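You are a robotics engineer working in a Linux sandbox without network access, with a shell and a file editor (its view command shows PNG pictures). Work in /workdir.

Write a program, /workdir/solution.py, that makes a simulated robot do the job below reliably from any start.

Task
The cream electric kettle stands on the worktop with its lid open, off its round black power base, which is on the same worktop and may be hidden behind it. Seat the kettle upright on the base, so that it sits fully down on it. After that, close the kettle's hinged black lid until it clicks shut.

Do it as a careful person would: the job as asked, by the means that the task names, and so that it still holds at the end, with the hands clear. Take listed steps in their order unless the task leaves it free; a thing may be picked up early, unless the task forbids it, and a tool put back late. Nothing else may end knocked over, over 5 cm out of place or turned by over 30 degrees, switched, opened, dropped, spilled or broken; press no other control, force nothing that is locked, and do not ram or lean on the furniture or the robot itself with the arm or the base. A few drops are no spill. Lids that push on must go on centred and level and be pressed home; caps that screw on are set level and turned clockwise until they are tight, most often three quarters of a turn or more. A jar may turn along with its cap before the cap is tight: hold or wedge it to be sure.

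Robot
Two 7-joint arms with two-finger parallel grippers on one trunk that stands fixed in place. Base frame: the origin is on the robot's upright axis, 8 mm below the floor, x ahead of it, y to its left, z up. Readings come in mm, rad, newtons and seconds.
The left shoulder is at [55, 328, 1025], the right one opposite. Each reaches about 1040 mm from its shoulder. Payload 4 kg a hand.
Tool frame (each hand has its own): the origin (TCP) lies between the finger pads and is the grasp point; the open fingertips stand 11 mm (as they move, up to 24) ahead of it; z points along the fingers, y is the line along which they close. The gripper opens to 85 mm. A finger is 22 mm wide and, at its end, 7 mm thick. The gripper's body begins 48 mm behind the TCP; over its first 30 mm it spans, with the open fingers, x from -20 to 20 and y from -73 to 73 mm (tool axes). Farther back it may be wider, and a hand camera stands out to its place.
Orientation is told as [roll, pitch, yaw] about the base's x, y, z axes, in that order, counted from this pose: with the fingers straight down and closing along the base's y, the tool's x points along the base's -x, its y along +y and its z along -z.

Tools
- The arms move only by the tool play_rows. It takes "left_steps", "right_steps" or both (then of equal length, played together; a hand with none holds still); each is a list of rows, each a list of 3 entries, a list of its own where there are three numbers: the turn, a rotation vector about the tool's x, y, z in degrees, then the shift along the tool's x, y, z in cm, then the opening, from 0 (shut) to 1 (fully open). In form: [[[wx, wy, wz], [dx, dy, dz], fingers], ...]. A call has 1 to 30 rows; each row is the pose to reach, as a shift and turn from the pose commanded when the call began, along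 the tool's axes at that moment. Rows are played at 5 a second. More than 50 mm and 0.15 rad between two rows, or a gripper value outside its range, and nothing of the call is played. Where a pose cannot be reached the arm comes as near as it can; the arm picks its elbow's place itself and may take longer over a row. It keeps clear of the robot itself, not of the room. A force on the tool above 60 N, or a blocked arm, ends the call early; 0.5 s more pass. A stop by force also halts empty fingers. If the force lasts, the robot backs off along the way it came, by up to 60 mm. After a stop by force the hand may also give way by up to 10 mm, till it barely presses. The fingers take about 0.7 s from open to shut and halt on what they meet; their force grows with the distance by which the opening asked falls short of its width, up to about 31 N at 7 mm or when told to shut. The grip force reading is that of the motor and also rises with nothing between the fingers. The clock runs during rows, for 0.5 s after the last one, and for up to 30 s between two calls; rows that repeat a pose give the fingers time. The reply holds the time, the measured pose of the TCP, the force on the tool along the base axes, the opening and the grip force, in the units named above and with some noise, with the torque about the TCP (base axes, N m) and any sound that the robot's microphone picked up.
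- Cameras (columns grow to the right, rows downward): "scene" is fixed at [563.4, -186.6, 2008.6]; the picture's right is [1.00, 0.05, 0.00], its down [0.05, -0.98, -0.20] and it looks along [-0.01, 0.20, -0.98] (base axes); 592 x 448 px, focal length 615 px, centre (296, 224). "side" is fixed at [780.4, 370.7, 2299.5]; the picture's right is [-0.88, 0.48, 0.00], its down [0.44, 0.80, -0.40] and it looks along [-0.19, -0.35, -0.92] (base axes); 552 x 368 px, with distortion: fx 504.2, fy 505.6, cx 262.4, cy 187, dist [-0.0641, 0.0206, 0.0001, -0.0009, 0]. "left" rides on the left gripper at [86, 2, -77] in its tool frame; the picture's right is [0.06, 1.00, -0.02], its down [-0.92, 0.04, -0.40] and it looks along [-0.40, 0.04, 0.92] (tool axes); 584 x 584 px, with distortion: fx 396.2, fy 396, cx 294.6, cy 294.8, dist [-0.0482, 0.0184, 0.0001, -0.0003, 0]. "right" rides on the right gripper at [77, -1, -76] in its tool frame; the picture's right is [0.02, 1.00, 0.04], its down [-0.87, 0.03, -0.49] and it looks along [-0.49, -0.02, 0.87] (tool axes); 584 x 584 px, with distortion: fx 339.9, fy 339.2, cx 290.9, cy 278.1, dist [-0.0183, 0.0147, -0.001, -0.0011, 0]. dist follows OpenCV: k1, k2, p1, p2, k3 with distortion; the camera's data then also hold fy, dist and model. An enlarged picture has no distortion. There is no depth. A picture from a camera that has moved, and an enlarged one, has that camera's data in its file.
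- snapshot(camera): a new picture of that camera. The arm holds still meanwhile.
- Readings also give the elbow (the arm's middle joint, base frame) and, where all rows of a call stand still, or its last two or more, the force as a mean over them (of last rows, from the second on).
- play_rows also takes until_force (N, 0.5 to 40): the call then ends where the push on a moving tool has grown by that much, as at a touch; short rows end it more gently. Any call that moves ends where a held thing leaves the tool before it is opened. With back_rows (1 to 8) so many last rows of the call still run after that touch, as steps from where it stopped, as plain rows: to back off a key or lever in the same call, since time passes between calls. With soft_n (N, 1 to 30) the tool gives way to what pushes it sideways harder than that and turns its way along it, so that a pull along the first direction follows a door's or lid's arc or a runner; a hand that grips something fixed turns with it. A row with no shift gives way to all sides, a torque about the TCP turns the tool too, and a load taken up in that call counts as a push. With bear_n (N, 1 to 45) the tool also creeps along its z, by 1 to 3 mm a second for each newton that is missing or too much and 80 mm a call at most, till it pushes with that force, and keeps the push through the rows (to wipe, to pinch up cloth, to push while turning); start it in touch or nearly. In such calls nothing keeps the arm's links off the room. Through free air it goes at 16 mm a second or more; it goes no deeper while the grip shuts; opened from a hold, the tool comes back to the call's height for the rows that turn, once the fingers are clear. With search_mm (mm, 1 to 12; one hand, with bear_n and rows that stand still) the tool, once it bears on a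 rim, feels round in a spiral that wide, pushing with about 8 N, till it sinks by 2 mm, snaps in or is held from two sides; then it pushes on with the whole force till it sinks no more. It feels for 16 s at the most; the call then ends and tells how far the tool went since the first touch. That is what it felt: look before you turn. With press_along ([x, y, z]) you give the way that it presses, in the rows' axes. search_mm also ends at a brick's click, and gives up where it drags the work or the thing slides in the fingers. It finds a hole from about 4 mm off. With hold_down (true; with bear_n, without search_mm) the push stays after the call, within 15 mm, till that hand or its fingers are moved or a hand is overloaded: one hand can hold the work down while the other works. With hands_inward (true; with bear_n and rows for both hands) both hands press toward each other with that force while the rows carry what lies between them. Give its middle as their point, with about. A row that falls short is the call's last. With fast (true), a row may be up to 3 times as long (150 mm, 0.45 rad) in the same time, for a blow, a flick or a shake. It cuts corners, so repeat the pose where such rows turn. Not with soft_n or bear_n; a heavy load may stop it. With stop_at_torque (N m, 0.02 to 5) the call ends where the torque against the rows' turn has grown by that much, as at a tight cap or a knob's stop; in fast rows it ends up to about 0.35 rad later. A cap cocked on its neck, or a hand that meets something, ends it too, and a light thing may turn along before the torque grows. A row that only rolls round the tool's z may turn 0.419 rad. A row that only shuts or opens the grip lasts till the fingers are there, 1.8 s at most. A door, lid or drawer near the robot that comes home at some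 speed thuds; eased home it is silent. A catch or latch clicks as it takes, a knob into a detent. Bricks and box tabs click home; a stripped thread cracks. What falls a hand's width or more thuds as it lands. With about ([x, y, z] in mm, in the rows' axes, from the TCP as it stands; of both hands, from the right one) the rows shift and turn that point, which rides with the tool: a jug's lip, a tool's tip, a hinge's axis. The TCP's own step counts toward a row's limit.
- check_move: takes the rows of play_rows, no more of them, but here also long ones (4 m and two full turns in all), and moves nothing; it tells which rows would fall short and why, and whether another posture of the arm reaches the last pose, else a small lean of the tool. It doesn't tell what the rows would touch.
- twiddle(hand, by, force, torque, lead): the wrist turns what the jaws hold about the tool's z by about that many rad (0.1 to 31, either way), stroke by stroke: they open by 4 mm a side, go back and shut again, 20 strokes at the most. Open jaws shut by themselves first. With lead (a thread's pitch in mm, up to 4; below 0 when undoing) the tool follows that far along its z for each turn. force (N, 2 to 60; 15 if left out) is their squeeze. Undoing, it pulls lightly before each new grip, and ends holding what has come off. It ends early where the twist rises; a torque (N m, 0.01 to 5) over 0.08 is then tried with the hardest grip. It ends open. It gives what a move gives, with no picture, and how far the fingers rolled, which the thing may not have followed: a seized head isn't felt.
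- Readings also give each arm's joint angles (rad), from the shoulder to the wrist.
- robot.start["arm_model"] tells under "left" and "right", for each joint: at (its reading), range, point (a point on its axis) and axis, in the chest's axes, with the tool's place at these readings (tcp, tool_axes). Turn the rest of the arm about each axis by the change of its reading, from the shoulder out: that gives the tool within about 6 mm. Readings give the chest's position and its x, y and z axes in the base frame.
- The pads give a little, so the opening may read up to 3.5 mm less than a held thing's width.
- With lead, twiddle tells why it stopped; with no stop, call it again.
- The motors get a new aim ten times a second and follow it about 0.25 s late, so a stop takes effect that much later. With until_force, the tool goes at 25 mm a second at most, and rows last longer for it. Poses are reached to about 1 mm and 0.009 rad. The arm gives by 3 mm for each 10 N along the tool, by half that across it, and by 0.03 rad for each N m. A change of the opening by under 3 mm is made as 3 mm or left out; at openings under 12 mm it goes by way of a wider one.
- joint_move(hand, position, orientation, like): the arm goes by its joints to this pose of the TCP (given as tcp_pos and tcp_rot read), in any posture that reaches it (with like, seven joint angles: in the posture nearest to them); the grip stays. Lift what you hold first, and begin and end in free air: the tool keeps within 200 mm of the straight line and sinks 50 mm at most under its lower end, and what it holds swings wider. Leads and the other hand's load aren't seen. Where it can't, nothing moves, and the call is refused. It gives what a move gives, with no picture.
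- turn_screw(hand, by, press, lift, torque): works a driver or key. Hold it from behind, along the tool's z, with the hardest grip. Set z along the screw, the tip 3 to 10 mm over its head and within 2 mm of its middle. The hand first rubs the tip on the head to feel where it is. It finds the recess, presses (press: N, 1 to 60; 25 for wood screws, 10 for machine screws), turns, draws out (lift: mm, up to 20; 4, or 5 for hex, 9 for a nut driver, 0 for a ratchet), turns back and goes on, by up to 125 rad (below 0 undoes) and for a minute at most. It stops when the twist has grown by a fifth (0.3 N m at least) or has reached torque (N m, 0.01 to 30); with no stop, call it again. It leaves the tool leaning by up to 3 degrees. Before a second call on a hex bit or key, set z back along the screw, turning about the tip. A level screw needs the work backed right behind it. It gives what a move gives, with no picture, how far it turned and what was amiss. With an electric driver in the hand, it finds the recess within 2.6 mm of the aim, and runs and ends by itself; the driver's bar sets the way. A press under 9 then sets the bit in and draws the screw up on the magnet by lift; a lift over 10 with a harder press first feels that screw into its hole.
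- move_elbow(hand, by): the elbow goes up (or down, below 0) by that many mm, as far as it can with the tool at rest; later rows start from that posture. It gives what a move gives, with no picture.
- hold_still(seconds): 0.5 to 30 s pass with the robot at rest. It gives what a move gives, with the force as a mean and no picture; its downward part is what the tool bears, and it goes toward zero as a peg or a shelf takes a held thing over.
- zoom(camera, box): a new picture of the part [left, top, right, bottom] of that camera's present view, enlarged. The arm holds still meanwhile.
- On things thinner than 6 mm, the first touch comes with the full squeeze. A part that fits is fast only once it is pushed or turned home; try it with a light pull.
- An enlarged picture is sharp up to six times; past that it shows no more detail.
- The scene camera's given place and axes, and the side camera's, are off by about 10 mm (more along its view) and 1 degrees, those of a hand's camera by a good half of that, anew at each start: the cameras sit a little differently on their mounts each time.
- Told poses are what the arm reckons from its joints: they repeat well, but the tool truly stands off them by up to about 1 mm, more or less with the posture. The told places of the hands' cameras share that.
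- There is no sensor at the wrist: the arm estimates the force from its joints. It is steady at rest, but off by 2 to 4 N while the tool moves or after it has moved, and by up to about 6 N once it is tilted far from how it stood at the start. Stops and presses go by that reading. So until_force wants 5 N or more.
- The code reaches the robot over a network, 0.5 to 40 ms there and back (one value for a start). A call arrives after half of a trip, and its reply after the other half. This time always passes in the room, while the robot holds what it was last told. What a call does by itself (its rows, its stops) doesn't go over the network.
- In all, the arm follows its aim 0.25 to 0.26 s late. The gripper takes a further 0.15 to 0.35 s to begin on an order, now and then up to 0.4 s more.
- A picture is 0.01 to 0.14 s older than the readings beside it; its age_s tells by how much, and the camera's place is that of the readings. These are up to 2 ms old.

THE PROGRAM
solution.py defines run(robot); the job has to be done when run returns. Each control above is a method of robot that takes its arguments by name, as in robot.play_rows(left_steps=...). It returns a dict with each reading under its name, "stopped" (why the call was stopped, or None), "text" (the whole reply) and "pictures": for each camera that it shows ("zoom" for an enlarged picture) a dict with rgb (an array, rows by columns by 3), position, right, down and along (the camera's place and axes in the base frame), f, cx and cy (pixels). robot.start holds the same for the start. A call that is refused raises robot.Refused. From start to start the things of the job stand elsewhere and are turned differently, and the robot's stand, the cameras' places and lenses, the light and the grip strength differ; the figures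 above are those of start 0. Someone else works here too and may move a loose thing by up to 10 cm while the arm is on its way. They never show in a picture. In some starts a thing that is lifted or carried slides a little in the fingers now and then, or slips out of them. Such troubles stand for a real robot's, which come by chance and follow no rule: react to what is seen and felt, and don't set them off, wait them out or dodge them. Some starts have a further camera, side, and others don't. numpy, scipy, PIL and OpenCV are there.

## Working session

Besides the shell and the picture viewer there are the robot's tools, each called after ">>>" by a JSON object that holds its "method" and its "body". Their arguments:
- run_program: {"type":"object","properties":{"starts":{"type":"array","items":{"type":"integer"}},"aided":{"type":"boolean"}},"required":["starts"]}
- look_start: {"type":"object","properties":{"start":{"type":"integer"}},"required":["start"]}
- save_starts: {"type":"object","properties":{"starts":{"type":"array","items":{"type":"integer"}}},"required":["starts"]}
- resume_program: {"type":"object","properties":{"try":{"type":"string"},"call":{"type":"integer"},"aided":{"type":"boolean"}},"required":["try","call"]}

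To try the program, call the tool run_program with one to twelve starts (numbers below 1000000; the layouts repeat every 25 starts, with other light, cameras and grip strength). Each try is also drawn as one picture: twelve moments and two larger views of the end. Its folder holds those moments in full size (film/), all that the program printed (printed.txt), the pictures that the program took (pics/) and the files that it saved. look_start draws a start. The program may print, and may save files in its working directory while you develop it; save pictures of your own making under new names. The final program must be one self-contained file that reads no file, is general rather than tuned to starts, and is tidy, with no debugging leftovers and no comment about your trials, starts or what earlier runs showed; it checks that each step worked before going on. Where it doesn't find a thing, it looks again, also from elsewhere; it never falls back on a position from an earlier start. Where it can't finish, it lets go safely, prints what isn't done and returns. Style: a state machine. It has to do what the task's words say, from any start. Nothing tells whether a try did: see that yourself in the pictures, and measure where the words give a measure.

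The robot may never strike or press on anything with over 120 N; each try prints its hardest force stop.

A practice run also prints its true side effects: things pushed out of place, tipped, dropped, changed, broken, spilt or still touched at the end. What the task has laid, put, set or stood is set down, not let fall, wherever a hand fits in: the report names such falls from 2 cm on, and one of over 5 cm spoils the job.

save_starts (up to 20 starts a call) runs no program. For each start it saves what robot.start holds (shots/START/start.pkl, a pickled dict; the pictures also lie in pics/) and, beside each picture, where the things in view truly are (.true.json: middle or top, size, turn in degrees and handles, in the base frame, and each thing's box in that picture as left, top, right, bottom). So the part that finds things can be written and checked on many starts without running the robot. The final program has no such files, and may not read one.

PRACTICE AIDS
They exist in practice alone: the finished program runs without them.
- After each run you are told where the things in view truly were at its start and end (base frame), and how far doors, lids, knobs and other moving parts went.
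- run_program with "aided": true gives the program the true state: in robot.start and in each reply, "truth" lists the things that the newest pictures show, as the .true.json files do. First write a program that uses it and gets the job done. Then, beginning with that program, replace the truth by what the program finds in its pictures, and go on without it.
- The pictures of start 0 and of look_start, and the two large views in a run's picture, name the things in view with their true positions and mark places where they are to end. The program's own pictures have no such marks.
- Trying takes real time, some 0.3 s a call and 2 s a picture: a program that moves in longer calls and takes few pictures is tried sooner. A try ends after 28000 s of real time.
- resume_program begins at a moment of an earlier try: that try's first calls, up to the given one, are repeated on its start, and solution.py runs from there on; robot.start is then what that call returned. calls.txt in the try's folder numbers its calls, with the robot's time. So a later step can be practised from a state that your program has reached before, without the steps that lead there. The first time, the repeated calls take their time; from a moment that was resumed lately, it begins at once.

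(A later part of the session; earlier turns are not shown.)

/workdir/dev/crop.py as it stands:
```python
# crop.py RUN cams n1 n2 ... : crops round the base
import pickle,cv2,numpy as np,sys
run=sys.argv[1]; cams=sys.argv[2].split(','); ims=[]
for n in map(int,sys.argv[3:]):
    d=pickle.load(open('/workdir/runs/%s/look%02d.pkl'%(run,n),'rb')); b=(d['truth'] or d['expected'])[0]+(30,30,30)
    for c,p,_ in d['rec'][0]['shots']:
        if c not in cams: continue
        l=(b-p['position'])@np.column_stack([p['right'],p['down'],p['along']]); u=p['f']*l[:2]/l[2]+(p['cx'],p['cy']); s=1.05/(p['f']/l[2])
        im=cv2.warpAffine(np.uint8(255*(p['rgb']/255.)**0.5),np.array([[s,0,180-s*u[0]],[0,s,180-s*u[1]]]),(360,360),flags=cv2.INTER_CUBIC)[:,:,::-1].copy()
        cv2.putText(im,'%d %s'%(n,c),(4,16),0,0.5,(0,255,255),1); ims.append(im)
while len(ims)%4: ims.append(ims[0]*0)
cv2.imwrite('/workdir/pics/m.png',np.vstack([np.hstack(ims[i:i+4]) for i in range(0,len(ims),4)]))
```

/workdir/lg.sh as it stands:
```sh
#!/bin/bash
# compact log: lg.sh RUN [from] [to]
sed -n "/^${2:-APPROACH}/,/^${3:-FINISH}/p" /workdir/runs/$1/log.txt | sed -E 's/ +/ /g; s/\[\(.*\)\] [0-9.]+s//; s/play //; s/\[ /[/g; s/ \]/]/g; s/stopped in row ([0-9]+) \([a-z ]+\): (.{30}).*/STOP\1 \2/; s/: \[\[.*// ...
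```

```bash
cd /workdir && export OMP_NUM_THREADS=1; for s in 15 17; do W=200 ./lg.sh 021_start$s CLEAR_CORD GIVE_UP | sed -E 's/\[-?[0-9.]+( -?[0-9.]+){6}\]//; s/ERR base.*lean/lean/; s/lid [0-9./]+//'; done; for s in 014_start13 021_start15 021_start17 021_start18; do python3 dev/crop.py $s scene,side,left,right 2; cp pics/m.png pics/c_$s.png; done; python3 -c "
import cv2,numpy as np
cv2.imwrite('pics/m.png',np.vstack([cv2.imread('pics/c_%s.png'%s) for s in '014_start13 021_start15 021_start17 021_start18'.split()]))"
```

```text
CLEAR_CORD
 right 259.8 [869.6, -18.6, 1104.5] F [2.3, 1.6, -7.5] w 27.6 32.7  
 look 22 True x1  lean 3.4/4  byaw 89.0 [896. -47.]
 right 262.4 [861.7, -6.5, 1104.2] F [0.5, 1.9, -8.9] w 27.6 32.4  
 look 23 True x1  lean 3.8/4  byaw 89.0 [896. -47.]
 right 265.0 [855.3, 6.0, 1103.9] F [1.1, -0.7, -8.7] w 26.8 33.6  
 look 24 True x1  lean 4.9/6  byaw 88.0 [896. -45.]
 right 267.6 [851.3, 16.3, 1104.3] F [3.1, 1.6, -8.0] w 26.0 33.3  
 look 25 True x1  lean 5.5/6  byaw 86.0 [897. -43.]
 right 270.1 [847.8, 24.2, 1104.2] F [2.5, 1.0, -8.3] w 26.0 33.1  
 look 26 True x1  lean 3.6/4  byaw 81.0 [889. -29.]
 right 272.6 [841.0, 37.8, 1104.7] F [1.2, -0.1, -8.1] w 26.0 32.7  
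 look 27 True x1  lean 3.4/4  byaw 75.0 [880. -14.]
Setback in clear_cord: the cord does not give way
GIVE_UP
CLEAR_CORD
 left 185.6 [854.5, 134.3, 1108.0] F [2.0, -0.5, -8.3] w 25.5 31.9  
 look 14 True x1  lean 3.2/3  byaw 73.0 [906. 86.]
 left 188.3 [845.6, 147.7, 1109.2] F [0.9, -0.1, -9.0] w 25.5 32.0  
 look 15 True x1  lean 3.6/4  byaw 73.0 [906. 86.]
 left 190.7 [837.8, 158.5, 1108.0] F [1.7, -2.5, -8.7] w 25.5 31.8  
 look 16 True x1  lean 3.7/4  byaw 72.0 [905. 87.]
 left 192.5 [835.8, 160.0, 1108.3] F [1.6, -1.2, -8.8] w 25.5 31.7  
 look 17 True x1  lean 3.7/4  byaw 71.0 [903. 90.]
 left 194.3 [834.1, 163.2, 1108.2] F [1.9, -2.3, -9.6] w 25.5 32.0  
 look 18 True x1  lean 3.6/4  byaw 70.0 [901. 92.]
 left 196.1 [831.9, 165.0, 1108.5] F [2.2, -2.6, -9.4] w 25.5 32.1  
 look 19 True x1  lean 3.5/4  byaw 69.0 [899. 94.]
 left 197.9 [830.0, 165.6, 1108.2] F [2.3, -1.9, -8.5] w 25.5 31.5  
 look 20 True x1  lean 3.8/4  byaw 69.0 [897. 94.]
 left 199.9 [828.9, 168.0, 1108.8] F [3.0, -1.4, -7.5] w 25.5 31.9  
 look 21 True x1  lean 4.0/4  byaw 69.0 [897. 95.]
 left 201.8 [828.2, 167.2, 1109.9] F [2.3, 0.0, -6.6] w 25.5 32.2  
 look 22 True x1  lean 3.6/4  byaw 69.0 [894. 97.]
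 left 203.6 [826.4, 168.9, 1108.4] F [2.6, -0.5, -7.1] w 25.5 31.8  
 look 23 True x1  lean 3.2/3  byaw 69.0 [891. 98.]
 left 205.4 [823.2, 170.6, 1108.9] F [3.5, -0.8, -7.5] w 25.5 31.9  
 look 24 True x1  lean 4.0/4  byaw 69.0 [891. 98.]
LOWER
 left 207.6 [828.6, 162.6, 1104.9] F [2.9, -0.2, -3.9] w 25.5 31.0  
 look 25 True x1  lean 0.6/1  byaw 68.0 [889. 100.]
RELEASE
 left 211.0 [828.6, 162.7, 1103.3] F [1.9, 0.0, 1.0] w 38.8 0.0  
 left 212.9 [827.2, 161.6, 1104.4] F [1.5, 0.5, 0.3] w 38.8 0.1  
 left 214.4 [828.3, 162.2, 1105.0] F [1.0, 0.0, 0.1] w 50.0 0.1  
 left 219.2 [735.0, 125.1, 1104.0] F [2.0, 1.4, -0.4] w 50.0 0.0  
 look 26 True x1  lean 0.2/0  byaw 68.0 [889. 100.]
TIP_LID
 left 225.8 [734.4, 125.1, 1103.8] F [1.0, -0.9, -0.1] w 0.0 18.9  
 look 27 True x1  lean 0.2/0  byaw 68.0 [889. 100.]
 look 28 True x1  lean 0.2/0  byaw 68.0 [889. 100.]
 look 29 True x1  lean 0.2/0  byaw 68.0 [889. 100.]
 left 240.9 [862.6, 114.1, 1172.8] F [0.9, -1.1, 0.1] w 0.0 19.2  
 left 242.4 [847.9, 130.3, 1208.3] F [0.0, -0.8, -1.8] w 0.0 18.7  
 look 30 True x1  lean 0.2/0  byaw 68.0 [889. 100.]
PRESS_LID
 left 244.7 [847.9, 130.3, 1207.8] F [0.2, -0.8, -1.7] w 0.0 18.9  
 look 31 True x1  lean 0.2/0 lid -0.7/2.9 byaw 68.0 [889. 100.]
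 left 250.3 [895.1, 86.1, 1166.1] F [0.2, 1.2, 5.9] w 0.0 21.9  
 left 253.2 [895.0, 86.3, 1165.8] F [3.7, 0.0, 10.1] w 0.0 22.2  
 left 256.1 [895.2, 85.6, 1163.0] F [4.6, -0.7, 15.8] w 0.0 22.0  click heard: click
 left 257.7 [894.1, 87.0, 1186.2] F [1.3, 0.1, -2.2] w 0.0 18.6  
 look 32 True x1  lean 0.2/0 lid -0.3/-0.0 byaw 68.0 [889. 100.]
FINISH
 look 33 True x1  lean 0.2/0 lid -0.1/-0.0 byaw 158.0 [889. 100.]
The kettle is seated on its base.
The lid is shut.
```

View /workdir/pics/m.png

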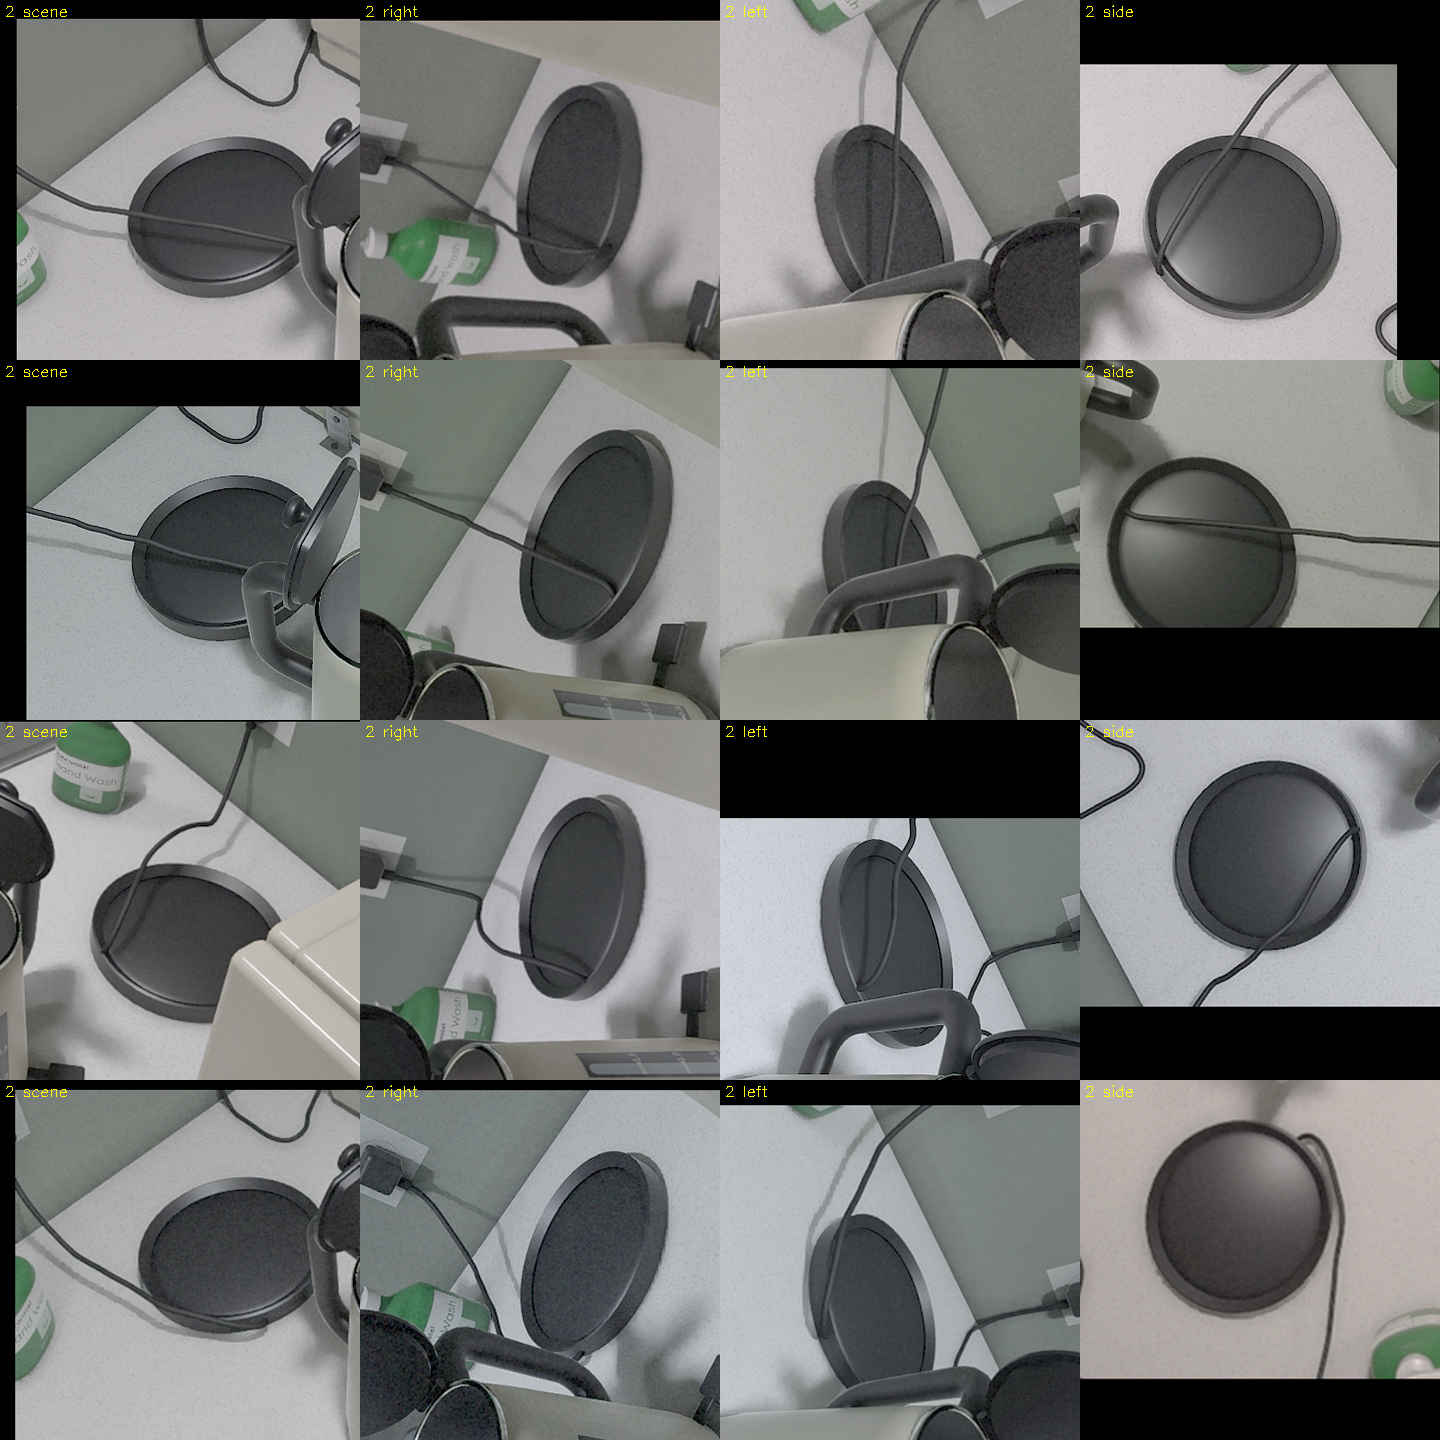

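```bash
cd /workdir && wc -l src/*.py && cat src/a_head.py src/b_shape.py src/c_arm.py
```

```text
   76 src/a_head.py
  103 src/b_shape.py
  173 src/c_arm.py
  343 src/d_sight.py
  226 src/e_plan.py
  347 src/f_job.py
 1268 total
"""Seat the electric kettle on its power base, then click its lid shut.

The kettle and the base are found by fitting their outlines to the pictures of
all cameras.  The kettle is carried by the top bar of its handle with one finger
through the loop, which holds it level.  Lengths are in mm, angles in degrees
(joint angles in rad), places in the robot's base frame.
"""
import itertools
from collections import namedtuple

import cv2
import numpy as np
from scipy.linalg import block_diag
from scipy.ndimage import gaussian_filter1d, map_coordinates, maximum_filter
from scipy.spatial import ConvexHull
from scipy.spatial.transform import Rotation

UP = np.array([0.0, 0.0, 1.0])


class Setback(Exception):
    """A step did not work out."""


# ---------------------------------------------------------------- geometry

def unit(v):
    return v / np.maximum(np.linalg.norm(v, axis=-1, keepdims=True), 1e-9)


def wrap(angle):
    return (angle + 180.0) % 360.0 - 180.0


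def frame(place=(0, 0, 0), yaw=0.0, pitch=0.0, roll=0.0):
    """A 4 x 4 pose."""
    pose = np.eye(4)
    pose[:3, :3] = Rotation.from_euler("ZYX", [yaw, pitch, roll], degrees=True).as_matrix()
    pose[:3, 3] = place
    return pose


def angles(pose):
    """Yaw, pitch and roll of a pose."""
    return Rotation.from_matrix(pose[:3, :3]).as_euler("ZYX", degrees=True)


def apply(pose, points):
    return np.asarray(points, float) @ pose[:3, :3].T + pose[:3, 3]


def shifted(pose, by):
    return frame(by) @ pose


def between(a, b, share):
    turn = angles(a) + share * wrap(angles(b) - angles(a))
    return frame(a[:3, 3] + share * (b[:3, 3] - a[:3, 3]), *turn)


def apart(a, b):
    """Distance and angle between two poses."""
    turn = Rotation.from_matrix(a[:3, :3].T @ b[:3, :3]).magnitude()
    return np.linalg.norm(a[:3, 3] - b[:3, 3]), np.degrees(turn)


def steps(a, b, length, angle):
    """How many steps of at most that length and angle lead from a to b."""
    distance, turn = apart(a, b)
    return max(1, int(np.ceil(max(distance / length, turn / angle))))


def lean(pose):
    return np.degrees(np.arccos(np.clip(pose[2, 2], -1.0, 1.0)))


# ------------------------------------------------------------------ shapes

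# The kettle's frame has its origin in the middle of the foot and x toward the handle.
# The lid's frame has its origin in the hinge.  Profiles list (radius, height).
BASE_PROFILE = [(89.7, 1.5), (90, 22.5)]
FOOT_PROFILE = [(77.8, 2), (77.8, 15)]
BODY_PROFILE = [(78.5, 16.5), (77.3, 40), (73, 90), (68, 140), (59.5, 195.8)]
MOUTH_PROFILE = [(58.5, 195.5), (58.5, 196.3)]
LID_PROFILE = [(53.2, -6), (59, -1.2), (57.8, 2.2), (45.7, 5.7), (20, 9)]
KNOB_PROFILE = [(11.2, 19.5), (11.2, 25.5), (8.5, 27.5)]
HANDLE_LINE = [(60, 177.5, 11.5), (84.5, 180, 11.8), (102.5, 179.7, 11.8), (115, 171, 11.8), (121.2, 158, 11.6),
               (124, 115, 11.1), (126.4, 71, 10.6), (122, 56.7, 10.6), (111, 46.5, 10.7),
               (72.5, 35.8, 11)]  # x, z, half thickness
HANDLE_WIDTH = 22.2
HINGE = (61.6, 0.0, 199.0)
LID_MIDDLE, LID_FRONT, KNOB_MIDDLE = -61.3, -102.3, -75.0
SWITCH_BEARING, SWITCH_BOX = -60.0, [(96.7, 125.6), (-12.4, 12.4), (21, 24)]
SPOUT = [(-88, 9, 201), (-88, 9, 194), (-34, 51, 198), (-34, 51, 190), (-65, 12, 160)]

TOP_BAR, TOE = np.array([87.0, 0.0, 179.5]), np.array([-77.0, 0.0, 0.0])
LID_OPEN, LID_RESTING = 82.0, 3.0
SEAT_HEIGHT, RIM_HEIGHT = 16.2, 24.0

BASE, KETTLE, LID = range(3)
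DARK, VAGUE, PALE = -1, 0, 1

Layout = namedtuple("Layout", "base kettle lid")  # the base's place, the kettle's pose, the lid's angle


def frames(layout):
    """The poses of base, kettle and lid."""
    return np.array([frame(layout.base), layout.kettle, layout.kettle @ frame(HINGE, pitch=layout.lid)])


def lathe(profile, x=0.0, sides=48):
    turn = np.linspace(0, 2 * np.pi, sides, endpoint=False)
    return np.vstack([np.column_stack([x + r * np.cos(turn), r * np.sin(turn), np.full(sides, z)])
                      for r, z in profile])


def handle_pieces():
    line = np.array([(x, 0, z) for x, z, _ in HANDLE_LINE], float)
    along = unit(np.diff(line, axis=0))
    across = np.cross(unit(np.vstack([along[:1], along]) + np.vstack([along, along[-1:]])), (0, 1, 0))
    circle = lathe([(1, 0)], sides=16)
    rings = [middle + circle[:, :1] * half * out + circle * (0, HANDLE_WIDTH / 2, 0)
             for middle, out, (_, _, half) in zip(line, across, HANDLE_LINE)]
    return [np.vstack(pair) for pair in zip(rings, rings[1:])]


class Shapes:
    """Base, kettle and lid as convex pieces, each with an owner and a shade."""

    def __init__(self):
        switch = apply(frame(yaw=SWITCH_BEARING), list(itertools.product(*SWITCH_BOX)))
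        pieces = [(BASE, DARK, lathe(BASE_PROFILE)),
                  (KETTLE, DARK, lathe(FOOT_PROFILE)),
                  (KETTLE, PALE, lathe(BODY_PROFILE)),
                  (KETTLE, PALE, lathe(MOUTH_PROFILE)),
                  (KETTLE, VAGUE, np.vstack([SPOUT, np.multiply(SPOUT, (1, -1, 1))])),
                  (KETTLE, DARK, switch),
                  *[(KETTLE, DARK, piece) for piece in handle_pieces()],
                  (LID, DARK, np.maximum(lathe(LID_PROFILE, LID_MIDDLE), (LID_FRONT, -np.inf, -np.inf))),
                  (LID, DARK, lathe(KNOB_PROFILE, KNOB_MIDDLE, 16))]
        owners, shades, corners = zip(*pieces)
        faces = [np.unique(ConvexHull(points).equations.round(4), axis=0) for points in corners]
        self.owner, self.shade = np.array(owners), np.array(shades)
        self.corners, self.faces = np.vstack(corners), faces
        self.piece = np.repeat(np.arange(len(pieces)), [len(points) for points in corners])

    def placed(self, layout):
        """All corners in the base frame."""
        corners = np.empty_like(self.corners)
        for owner, pose in enumerate(frames(layout)):
            own = self.owner[self.piece] == owner
            corners[own] = apply(pose, self.corners[own])
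        return corners

    def first_hit(self, layout, owners, eye, rays):
        """For each ray, the piece that it meets first and how far along; infinity where none."""
        poses = frames(layout)
        hits = np.full((len(self.faces), len(rays)), np.inf)
        for piece in np.flatnonzero(np.isin(self.owner, owners)):
            pose, faces = poses[self.owner[piece]], self.faces[piece]
            normals = faces[:, :3] @ pose[:3, :3].T
            slope = normals @ rays.T + 1e-12
            along = -(normals @ (eye - pose[:3, 3]) + faces[:, 3])[:, None] / slope
            enter = np.where(slope < 0, along, 0.0).max(axis=0)
            leave = np.where(slope > 0, along, np.inf).min(axis=0)
            hits[piece] = np.where(enter < leave, enter, np.inf)
        return hits.argmin(axis=0), hits.min(axis=0)


def kettle_balls(layout):
    """Balls (x, y, z, radius) that fill the kettle."""
    body = np.array([(0, 0, 40, 82), (0, 0, 80, 76), (0, 0, 120, 72), (0, 0, 160, 72), (-72, 0, 188, 26)]
                    + [(x, 0, z, 18) for x, z, _ in HANDLE_LINE], float)
    lid = np.array([(x, y, 4, 22) for x in (-28, -61, -94) for y in (-40, 0, 40)] + [(KNOB_MIDDLE, 0, 20, 14)])
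    for balls, pose in zip((body, lid), frames(layout)[KETTLE:]):
        balls[:, :3] = apply(pose, balls[:, :3])
    return np.vstack([body, lid])


# -------------------------------------------------------------------- arms

# Hand poses have x along the fingers, y across the jaws and z toward the camera.
TOOL_AXES = np.array([[0.0, 0.0, 1.0], [0.0, -1.0, 0.0], [1.0, 0.0, 0.0]])
TOOL_AT_ZERO = np.diag([-1.0, 1.0, -1.0])
FULL_OPENING = 85.0
HAND_BALLS = np.array([
    (-70, 0, 0, 26), (-105, 0, 0, 42), (-155, 0, 0, 48), (-205, 0, 0, 48), (-255, 0, 0, 50),
    (-309, 0, 0, 58), (-120, 0, -50, 26), (-165, 22, 58, 30), (-165, -22, 58, 30),
    (-85, 0, 86, 28)], float)
WEIGHTS = np.array([19.4, 19.6, 11.7, 9.3])  # N, lumped at elbow, wrist, TCP and kettle


def ball_joint(turn, sign):
    """A rotation as three turns about z, y and z; the middle one has the given sign."""
    return (np.arctan2(sign * turn[1, 2], sign * turn[0, 2]), sign * np.arccos(np.clip(turn[2, 2], -1.0, 1.0)),
            np.arctan2(sign * turn[2, 1], -sign * turn[2, 0]))


class Arm:
    """One arm: its kinematics, its bulk and its moves."""

    def __init__(self, robot, side):
        self.robot, self.side = robot, side
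        self.sign = 1.0 if side == "left" else -1.0
        model = robot.start["arm_model"][side]
        chest = frame(robot.start["chest position"])
        chest[:3, :3] = np.transpose(robot.start["chest axes"])
        self.at = np.array(model["at"])
        self.range = np.array(model["range"])
        self.points = apply(chest, model["point"])
        self.axes = unit(np.array(model["axis"]) @ chest[:3, :3].T)
        self.hand = frame(apply(chest, model["tcp"]))
        self.hand[:3, :3] = chest[:3, :3] @ np.transpose(model["tool_axes"]) @ TOOL_AXES
        self.shoulder, elbow, wrist = self.points[[1, 3, 5]]
        self.upper = np.linalg.norm(elbow - self.shoulder)
        self.fore = np.linalg.norm(wrist - elbow)
        self.hand_length = np.linalg.norm(self.hand[:3, 3] - wrist)
        self.reply = robot.start
        self.opening = min(self.width, FULL_OPENING)
        self.aim = self.pose

    @property
    def pose(self):
        pose = frame(self.reply[self.side + "_tcp_pos"])
        turn = Rotation.from_euler("xyz", self.reply[self.side + "_tcp_rot"]).as_matrix()
        pose[:3, :3] = turn @ TOOL_AT_ZERO @ TOOL_AXES
        return pose

    @property
    def joints(self):
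        return np.array(self.reply[self.side + "_joint angles"])

    @property
    def width(self):
        return self.reply[self.side + "_grip_width"]

    @property
    def load(self):
        return -self.reply[self.side + "_wrist_force"][2]

    @property
    def clicked(self):
        return "click" in str(self.reply.get("heard"))

    def forward(self, joints):
        """The hand's pose, and the joints' places and axes, at these angles."""
        chain, places, axes = np.eye(4), [], []
        turns = Rotation.from_rotvec(self.axes * (joints - self.at)[:, None]).as_matrix()
        for point, axis, turn in zip(self.points, self.axes, turns):
            places.append(apply(chain, point))
            axes.append(chain[:3, :3] @ axis)
            link = np.eye(4)
            link[:3, :3], link[:3, 3] = turn, point - turn @ point
            chain = chain @ link
        return chain @ self.hand, np.array(places), np.array(axes)

    def spare_reach(self, pose):
        wrist = apply(pose, (-self.hand_length, 0, 0))
        return self.upper + self.fore - np.linalg.norm(wrist - self.shoulder)

    def posture(self, pose, swing=0.0):
        """Joint angles for a hand pose, or None; the elbow is on top, or swung aside by `swing`."""
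        wrist = apply(pose, (-self.hand_length, 0, 0)) - self.shoulder
        for _ in range(3):
            span = min(np.linalg.norm(wrist), self.upper + self.fore - 1.0)
            cosine = (span ** 2 - self.upper ** 2 - self.fore ** 2) / (2 * self.upper * self.fore)
            bend = np.arccos(np.clip(cosine, -1.0, 1.0))
            rise = np.arctan2(self.fore * np.sin(bend), self.upper + self.fore * np.cos(bend))
            bearing, stoop = np.arctan2(wrist[1], wrist[0]), np.arctan2(np.hypot(*wrist[:2]), wrist[2]) - rise
            upper = Rotation.from_rotvec(np.radians(swing) * unit(wrist)) * Rotation.from_euler("ZY", [bearing, stoop])
            joints = np.array([*ball_joint(upper.as_matrix(), np.sign(stoop)), bend, 0.0, 0.0, 0.0])
            joints[[0, 2]] *= np.sign([self.axes[0] @ UP, self.axes[2] @ (self.points[3] - self.shoulder)])
            straight, _, axes = self.forward(joints)
            basis = np.column_stack([np.cross(axes[5], axes[4]), axes[5], axes[4]])
            joints[4:] = ball_joint(basis.T @ pose[:3, :3] @ straight[:3, :3].T @ basis, -1.0)
            joints[6] *= np.sign(axes[6] @ axes[4])
            miss = pose[:3, 3] - self.forward(joints)[0][:3, 3]
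            wrist = wrist + miss
        inside = np.all(joints > self.range[:, 0] + 0.1) and np.all(joints < self.range[:, 1] - 0.1)
        return joints if inside and np.linalg.norm(miss) < 3.0 else None

    def shoulder_torque(self, joints, kettle):
        """What the shoulder's motor bears (N m) in this posture, with the kettle at that place."""
        hand, places, axes = self.forward(joints)
        levers = np.array([places[3], places[5], hand[:3, 3], kettle]) - places[1]
        return abs(np.cross(WEIGHTS @ levers, UP) @ axes[1]) / 1000.0

    def balls(self, joints=None):
        """Balls (x, y, z, radius) that fill the fingers, the hand and the arm."""
        hand, places, _ = self.forward(self.joints if joints is None else joints)
        half = self.width / 2
        finger = np.array([(10, half + 4, 0, 14), (-8, half + 5, 0, 15),
                           (-30, half + 14, 0, 19), (-60, half / 2 + 33, 0, 25)])
        balls = np.vstack([finger, finger * (1, -1, 1, 1), HAND_BALLS])
        balls[:, :3] = apply(hand, balls[:, :3])
        links = np.vstack([np.linspace(places[1], places[3], 7), np.linspace(places[3], places[5], 6)])
        return np.vstack([balls, np.column_stack([links, np.full(len(links), 55.0)])])

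    def rows(self, poses):
        """Rows of play_rows that lead through these hand poses."""
        rows = []
        for pose in poses:
            step = np.linalg.inv(self.aim) @ pose
            turn = TOOL_AXES @ Rotation.from_matrix(step[:3, :3]).as_rotvec(degrees=True)
            shift = TOOL_AXES @ step[:3, 3] / 10.0
            rows.append([turn.tolist(), shift.tolist(), self.opening / FULL_OPENING])
        return rows

    def note(self, reply, aim):
        """Take in the reply to a move; tell whether the move ran to its end."""
        self.reply = reply
        done = not reply["stopped"] and "out of reach" not in reply["text"]
        self.aim = aim if done else self.pose
        return done

    def follow(self, poses, **options):
        for first in range(0, len(poses), 30):
            part = poses[first:first + 30]
            reply = self.robot.play_rows(**{self.side + "_steps": self.rows(part)}, **options)
            if not self.note(reply, part[-1]):
                return False
        return True

    def glide(self, goal, pace=12.0, about=np.eye(4), **options):
        """Move with a soft start and end, so that the frame `about` of the hand goes straight."""
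        a, b = self.aim @ about, goal @ about
        count = steps(a, b, pace, pace / 3) + 1
        shares = (1 - np.cos(np.pi * np.arange(1, count + 1) / count)) / 2
        back = np.linalg.inv(about)
        return self.follow([between(a, b, share) @ back for share in shares], **options)

    def grip(self, opening):
        self.opening = opening
        self.follow([self.aim] * 3)

    def hop(self, pose, joints):
        """A short move by the joints, into the given posture."""
        turn = Rotation.from_matrix(pose[:3, :3] @ TOOL_AXES @ TOOL_AT_ZERO).as_euler("xyz")
        reply = self.robot.joint_move(hand=self.side, position=pose[:3, 3].tolist(),
                                      orientation=turn.tolist(), like=joints.tolist())
        if not self.note(reply, pose):
            raise Setback("the %s arm was stopped on its way" % self.side)

    def swing(self, angle):
        """Swing the elbow to this angle with the hand at rest, unless the wrist would have to flip."""
        goal = self.posture(self.aim, angle)
        change = np.inf if goal is None else np.abs(goal - self.joints).max()
        if change < 2.4:
            for joints in np.linspace(self.joints, goal, 1 + round(change / 0.25))[1:]:
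                self.hop(self.aim, joints)
```

```bash
cd /workdir && cat src/f_job.py
```

```text
# --------------------------------------------------------------- the states

BAR_WIDTHS = (17.0, 37.0)
PLAIN_CORD, FAINT_CORD = 0.35, 0.2
MOST_SETBACKS, MOST_STATES = 7, 150


class Job:
    """Each state is a method that acts, checks the result and returns the next state."""

    def __init__(self, robot):
        self.arms = [Arm(robot, side) for side in ("left", "right")]
        self.sight = Sight(robot, self.arms)
        self.planner = Planner(self.arms, self.sight)
        self.move = None       # the move for which a hand is at the handle
        self.grip = None       # that hand's pose in the kettle's frame, while it holds it
        self.legs = self.misfits = 0
        self.untouched = True  # till it is gripped, the kettle stands level on the worktop
        self.pressed = self.clicked = False

    # What the states share.

    @property
    def layout(self):
        return self.sight.layout

    @property
    def seated(self):
        if self.layout is None:
            return False
        off = self.layout.kettle[:3, 3] - self.layout.base - SEAT_HEIGHT * UP
        return np.hypot(*off[:2]) < 7.5 and abs(off[2]) < 3.0 and lean(self.layout.kettle) < 1.8

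    @property
    def shut(self):
        return self.pressed and self.layout.lid < (8.0 if self.clicked else LID_RESTING / 2)

    @property
    def hooked(self):
        return np.linalg.norm(apply(self.layout.kettle, TOP_BAR) - self.move.arm.aim[:3, 3]) < 45

    def look(self, kettle=None):
        """Look at the things; where they are not found, look again from elsewhere with an idle hand."""
        expected = self.layout if kettle is None else self.layout._replace(kettle=kettle)
        idle = [arm for arm in self.arms if apart(arm.aim, lookout(arm))[0] < 140]
        for number in (3, 1, None):
            if self.sight.look(expected, self.untouched):
                return
            for arm in idle if number else ():
                self.travel(arm, lookout(arm, number))
        raise Setback("kettle or base was not found")

    def travel(self, arm, goal):
        if steps(arm.aim, goal, 3, 2) > 1:
            for pose, joints in self.planner.route(arm, goal):
                arm.hop(pose, joints)

    def unmoved(self, before):
        """Look, and tell whether the kettle is still where it was."""
        self.look()
        return steps(before, self.layout.kettle, 12, 6) == 1

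    def close_in(self, arm, goal):
        """Take a hand near the kettle, watching it; tell whether it stayed in place."""
        kettle = self.layout.kettle
        for other in self.arms:
            if other is not arm:
                self.travel(other, lookout(other))
        for pose, joints in self.planner.route(arm, goal):
            arm.hop(pose, joints)
            if apart(pose, goal)[0] < 200 and not self.unmoved(kettle):
                return False
        return True

    def bring(self, kettle, pace, **options):
        """Move the held kettle to this pose, then see how it lies in the hand."""
        arm = self.move.arm
        done = arm.glide(kettle @ self.grip, pace, np.linalg.inv(self.grip), **options)
        self.look(arm.pose @ np.linalg.inv(self.grip))
        self.grip, loose = np.linalg.inv(self.layout.kettle) @ arm.aim, arm.width < BAR_WIDTHS[0]
        if loose and not (self.hooked and lean(self.layout.kettle) > 3):
            self.grip = None
            raise Setback("the kettle slipped out of the hand")
        if loose or steps(self.grip, self.move.grip, 24, 26) > 1:
            raise Setback("the kettle slid too far in the hand")
        return done

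    def let_go(self):
        """Open the hand and draw it out of the handle; tell whether the kettle was seen to stay behind."""
        arm, kettle = self.move.arm, self.layout.kettle
        if arm.opening < LOOSE_OPENING:
            arm.grip(LOOSE_OPENING)
        if self.grip is not None:
            kettle = arm.aim @ np.linalg.inv(self.grip)
            arm.glide(entry(kettle, self.move), 8)
            arm.grip(HOOK_OPENING)
        unladen = arm.load
        arm.glide(backed(arm.aim, STANDOFF), 10, until_force=14)
        seen = self.sight.look(self.layout._replace(kettle=kettle), self.untouched)
        if self.hooked if seen else arm.load > unladen + 4.5:
            arm.grip(0)
            self.grip = self.move.grip
            raise Setback("the hand caught in the handle")
        self.move = self.grip = None
        arm.swing(0)
        return seen

    def set_down(self):
        """Stand the held kettle on the worktop, clear of the base."""
        arm, base, about = self.move.arm, self.layout.base, np.linalg.inv(self.grip)
        rest = upright(arm.aim @ about, base[2])
        if np.linalg.norm(rest[:3, 3] - base) < 215:
            rest[:2, 3] = base[:2] + 215 * unit(self.sight.first.kettle[:2, 3] - base[:2])
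            for kettle in (arm.aim @ about, rest):
                arm.glide(upright(kettle, base[2] + CARRY_LIFT) @ self.grip, 10, about)
        arm.glide(shifted(rest, -UP) @ self.grip, 4, about, until_force=20)

    def withdraw(self):
        """Leave the kettle standing and take both hands clear."""
        if self.grip is not None:
            self.set_down()
        if self.move:
            self.let_go()
        for arm in self.arms:
            try:
                self.travel(arm, lookout(arm))
            except Setback:
                self.rear_up(arm)

    def rear_up(self, arm):
        """From any posture: raise the whole arm, then turn its wrist to face the worktop."""
        raised = arm.joints
        raised[1] = min(raised[1], 0.0)
        for goal in (raised, arm.posture(lookout(arm))):
            count = int(np.ceil(np.abs(goal - arm.joints).max() / 1.1 - 0.05))
            for joints in np.linspace(arm.joints, goal, count + 1)[1:]:
                arm.hop(arm.forward(joints)[0], joints)

    # The states.

    def unfold(self):
        """Turn each wrist over, out at the side, so that the hand faces the worktop."""
        for arm in self.arms:
            if arm.aim[0, 3] > 380:
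                arm.follow([shifted(arm.aim, (x, 0, 0)) for x in np.linspace(0, 370 - arm.aim[0, 3], 10)])
            arm.grip(HOOK_OPENING)
            self.rear_up(arm)
        return self.survey

    def survey(self):
        """Look from three pairs of places, which also shows how the cameras sit."""
        seen = []
        for number in (0, 1, 2, 3, 0, 1):
            for arm in self.arms:
                self.travel(arm, lookout(arm, number))
            if self.sight.look(self.layout, self.untouched):
                seen.append(self.sight.last_views)
            if len(seen) == 3:
                cord = self.sight.likeliest_cord(sum(seen, []))
                self.sight.cord = cord if cord.plainness > (FAINT_CORD if self.misfits else PLAIN_CORD) else None
                return self.decide
        raise Setback("kettle or base was not found")

    def decide(self):
        """Choose the next step from what was last seen."""
        if not self.seated:
            return self.approach
        if self.layout.lid > 45:
            return self.tip_lid
        return self.finish if self.shut else self.press_lid

    def approach(self):
        """Choose a move, and take its hand to just before the handle."""
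        move = self.planner.next_move()
        move.arm.grip(HOOK_OPENING)
        if not self.close_in(move.arm, backed(entry(self.layout.kettle, move), STANDOFF)):
            return self.decide
        self.move = move
        return self.grasp

    def grasp(self):
        """Put a finger through the handle and shut the jaws on its top bar."""
        arm = self.move.arm
        for gap in (45, 0):
            kettle = self.layout.kettle
            if not arm.glide(backed(entry(kettle, self.move), gap), until_force=12):
                raise Setback("the hand met something on its way into the handle")
            if not self.unmoved(kettle):
                return self.release
        self.untouched = False
        arm.grip(LOOSE_OPENING)
        cocked = self.layout.kettle @ self.move.grip
        if arm.posture(cocked) is not None:
            arm.glide(cocked, 8)
        arm.grip(0)
        if not BAR_WIDTHS[0] < arm.width < BAR_WIDTHS[1]:
            raise Setback("the fingers missed the handle")
        self.grip, self.legs = np.linalg.inv(self.layout.kettle) @ arm.aim, 0
        return self.lift

    def lift(self):
        """Level the kettle just above where it stood, where it cannot tilt far while the grip beds in."""
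        arm, height = self.move.arm, self.layout.kettle[2, 3] + droop(self.layout.kettle) + FIRST_LIFT
        for _ in range(9):
            level = upright(self.layout.kettle, height)
            if arm.posture(level @ self.grip) is None:
                # The wrist is at its stop; veering about the foot's front edge frees it.
                level = level @ frame(TOE, 10 * arm.sign) @ frame(-TOE)
            self.bring(level, 4)
            if lean(self.layout.kettle) < 1.8:
                return self.carry
        raise Setback("the grip does not hold the kettle level")

    def carry(self):
        """One leg of the way: level and high enough first, then on toward the goal."""
        base, kettle, _ = self.layout
        if self.move.onto_base:
            self.follow_base()
        height = base[2] + (CARRY_LIFT if self.move.onto_base or np.hypot(*(kettle[:2, 3] - base[:2])) < 190
                            else TURN_LIFT)
        here, hover = upright(kettle, height), upright(arrival(self.move), height)
        self.legs += 1
        tolerance = 2.0 + 0.2 * self.legs if self.move.onto_base else 12.0
        if steps(kettle, hover, tolerance, tolerance) == 1:
            return self.clear_cord if self.move.cord else self.lower
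        if self.legs > 14:
            raise Setback("the kettle could not be brought over its place")
        if height - kettle[2, 3] + droop(kettle) > (7 if self.move.onto_base else TURN_LIFT):
            self.bring(here, 6)
            return self.carry
        if steps(here, hover, RUN_IN + 20, 10) > 1:
            hover = upright(gate(self.move), height)
        elif self.move.onto_base:
            self.move.arm.swing(self.move.swing)
        if not self.bring(between(here, hover, 1 / steps(here, hover, 120, 60)), 12):
            raise Setback("the arm was stopped while it carried the kettle")
        return self.carry

    def follow_base(self):
        """Keep the move's goal on the base; plan the landing anew if that has been moved."""
        move, seat = self.move, self.layout.base + SEAT_HEIGHT * UP
        if np.linalg.norm(seat - move.goal[:3, 3]) > 10:
            move = self.planner.best(self.layout.kettle, self.planner.landings(move._replace(worth=40.0)))
            if move is None:
                raise Setback("the base was moved out of this grip's reach")
        self.move = move._replace(goal=frame(seat, angles(move.goal)[0]))

    def clear_cord(self):
        """Dip the foot's edge into the seat beside the cord, and ease the cord out over the rim with it."""
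        (first, kettle, _), bearing = self.layout, self.move.cord.bearing
        yaw, place = angles(self.move.goal)[0], kettle[:2, 3]
        for _ in range(12):
            dipped = frame((*place, first[2] + RIM_HEIGHT + 2.0), bearing, 3.5) @ frame(yaw=yaw - bearing)
            self.bring(dipped, 3, until_force=16)
            base, kettle, _ = self.layout
            off = base[:2] - kettle[:2, 3]
            if np.hypot(*off) < 2.5:
                self.move = self.move._replace(goal=frame(base + SEAT_HEIGHT * UP, yaw))
                return self.lower
            if np.linalg.norm(base - first) > 35:
                break
            place = kettle[:2, 3] + min(np.hypot(*off), 15.0) * unit(off)
        raise Setback("the cord does not give way")

    def lower(self):
        """Set the kettle down; on the base it must sink fully into the seat."""
        self.bring(shifted(self.move.goal, -1.5 * UP), 4, until_force=20)
        off = self.layout.kettle[:3, 3] - self.layout.base - SEAT_HEIGHT * UP
        if not self.move.onto_base or (np.hypot(*off[:2]) < 6.0 and off[2] < 3.0):
            return self.release
        self.misfits += 1
        if self.misfits % 2 == 0:
            raise Setback("the kettle does not sit down on its base")
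        return self.carry

    def release(self):
        return self.decide if self.let_go() else self.recover

    def tip_lid(self):
        """Push the upright lid from behind with the shut fingers, so that it swings down."""
        kettle = self.layout.kettle
        arm, (start, end) = self.planner.stroke(
            [[kettle @ frame((x, 0, 245), 180 + offset, pitch) @ frame((-15, 0, 0)) for x in (135, 25)]
             for offset in range(-90, 91, 15) for pitch in (10, 25)])
        arm.grip(0)
        if self.close_in(arm, start):
            arm.glide(end, 6, until_force=10)
            arm.glide(shifted(between(start, arm.aim, 0.8), 35 * UP))
            self.look()
            if self.layout.lid > 45:
                raise Setback("the lid did not swing down")
        return self.decide

    def press_lid(self):
        """Bear down on the knob with the side of the shut fingers, harder each time, till it clicks."""
        def over(lid, height, yaw, pitch):
            knob = apply(frames(self.layout._replace(lid=lid))[LID], (KNOB_MIDDLE, 0, KNOB_PROFILE[-1][1]))
            return frame(knob + height * UP, yaw, pitch) @ frame((-8, 0, 11))

        arm, (start, end) = self.planner.stroke(
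            [[over(self.layout.lid, 35, yaw, pitch), over(0, -4, yaw, pitch)]
             for yaw in range(-90, 46, 15) for pitch in (5, 15, 25)])
        arm.grip(0)
        if self.close_in(arm, start) and self.layout.lid < 45:
            arm.glide(end, 4, until_force=12)
            for force in (10, 16, 24, 33, 44):
                if arm.clicked:
                    break
                down = TOOL_AXES @ arm.aim[:3, :3].T @ -UP
                arm.follow([arm.aim] * 12, bear_n=force, press_along=down.tolist())
            self.pressed, self.clicked = True, arm.clicked
            arm.glide(start)
            self.look()
            if not self.shut:
                raise Setback("the lid did not click shut")
        return self.decide

    def finish(self):
        """Take the hands clear, and see that the job still holds."""
        self.withdraw()
        self.look()
        return None if self.seated and self.shut else self.decide

    def recover(self):
        self.withdraw()
        return self.survey

    def give_up(self):
        self.withdraw()


def run(robot):
    """Run the states; after a setback, withdraw and look again, and after too many, give up."""
    job = Job(robot)
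    state, setbacks = job.unfold, 0
    for count in itertools.count():
        if state is None or setbacks > MOST_SETBACKS + 2:
            break
        if setbacks >= MOST_SETBACKS or count >= MOST_STATES:
            state = job.give_up
        try:
            state = state()
        except (Setback, robot.Refused) as trouble:
            print("Setback in %s: %s" % (state.__name__, trouble))
            state, setbacks = job.recover, setbacks + 1
    print("The kettle is seated on its base." if job.seated else "Not done: the kettle is not seated on its base.")
    print("The lid is shut." if job.shut else "Not done: the lid has not clicked shut.")
```

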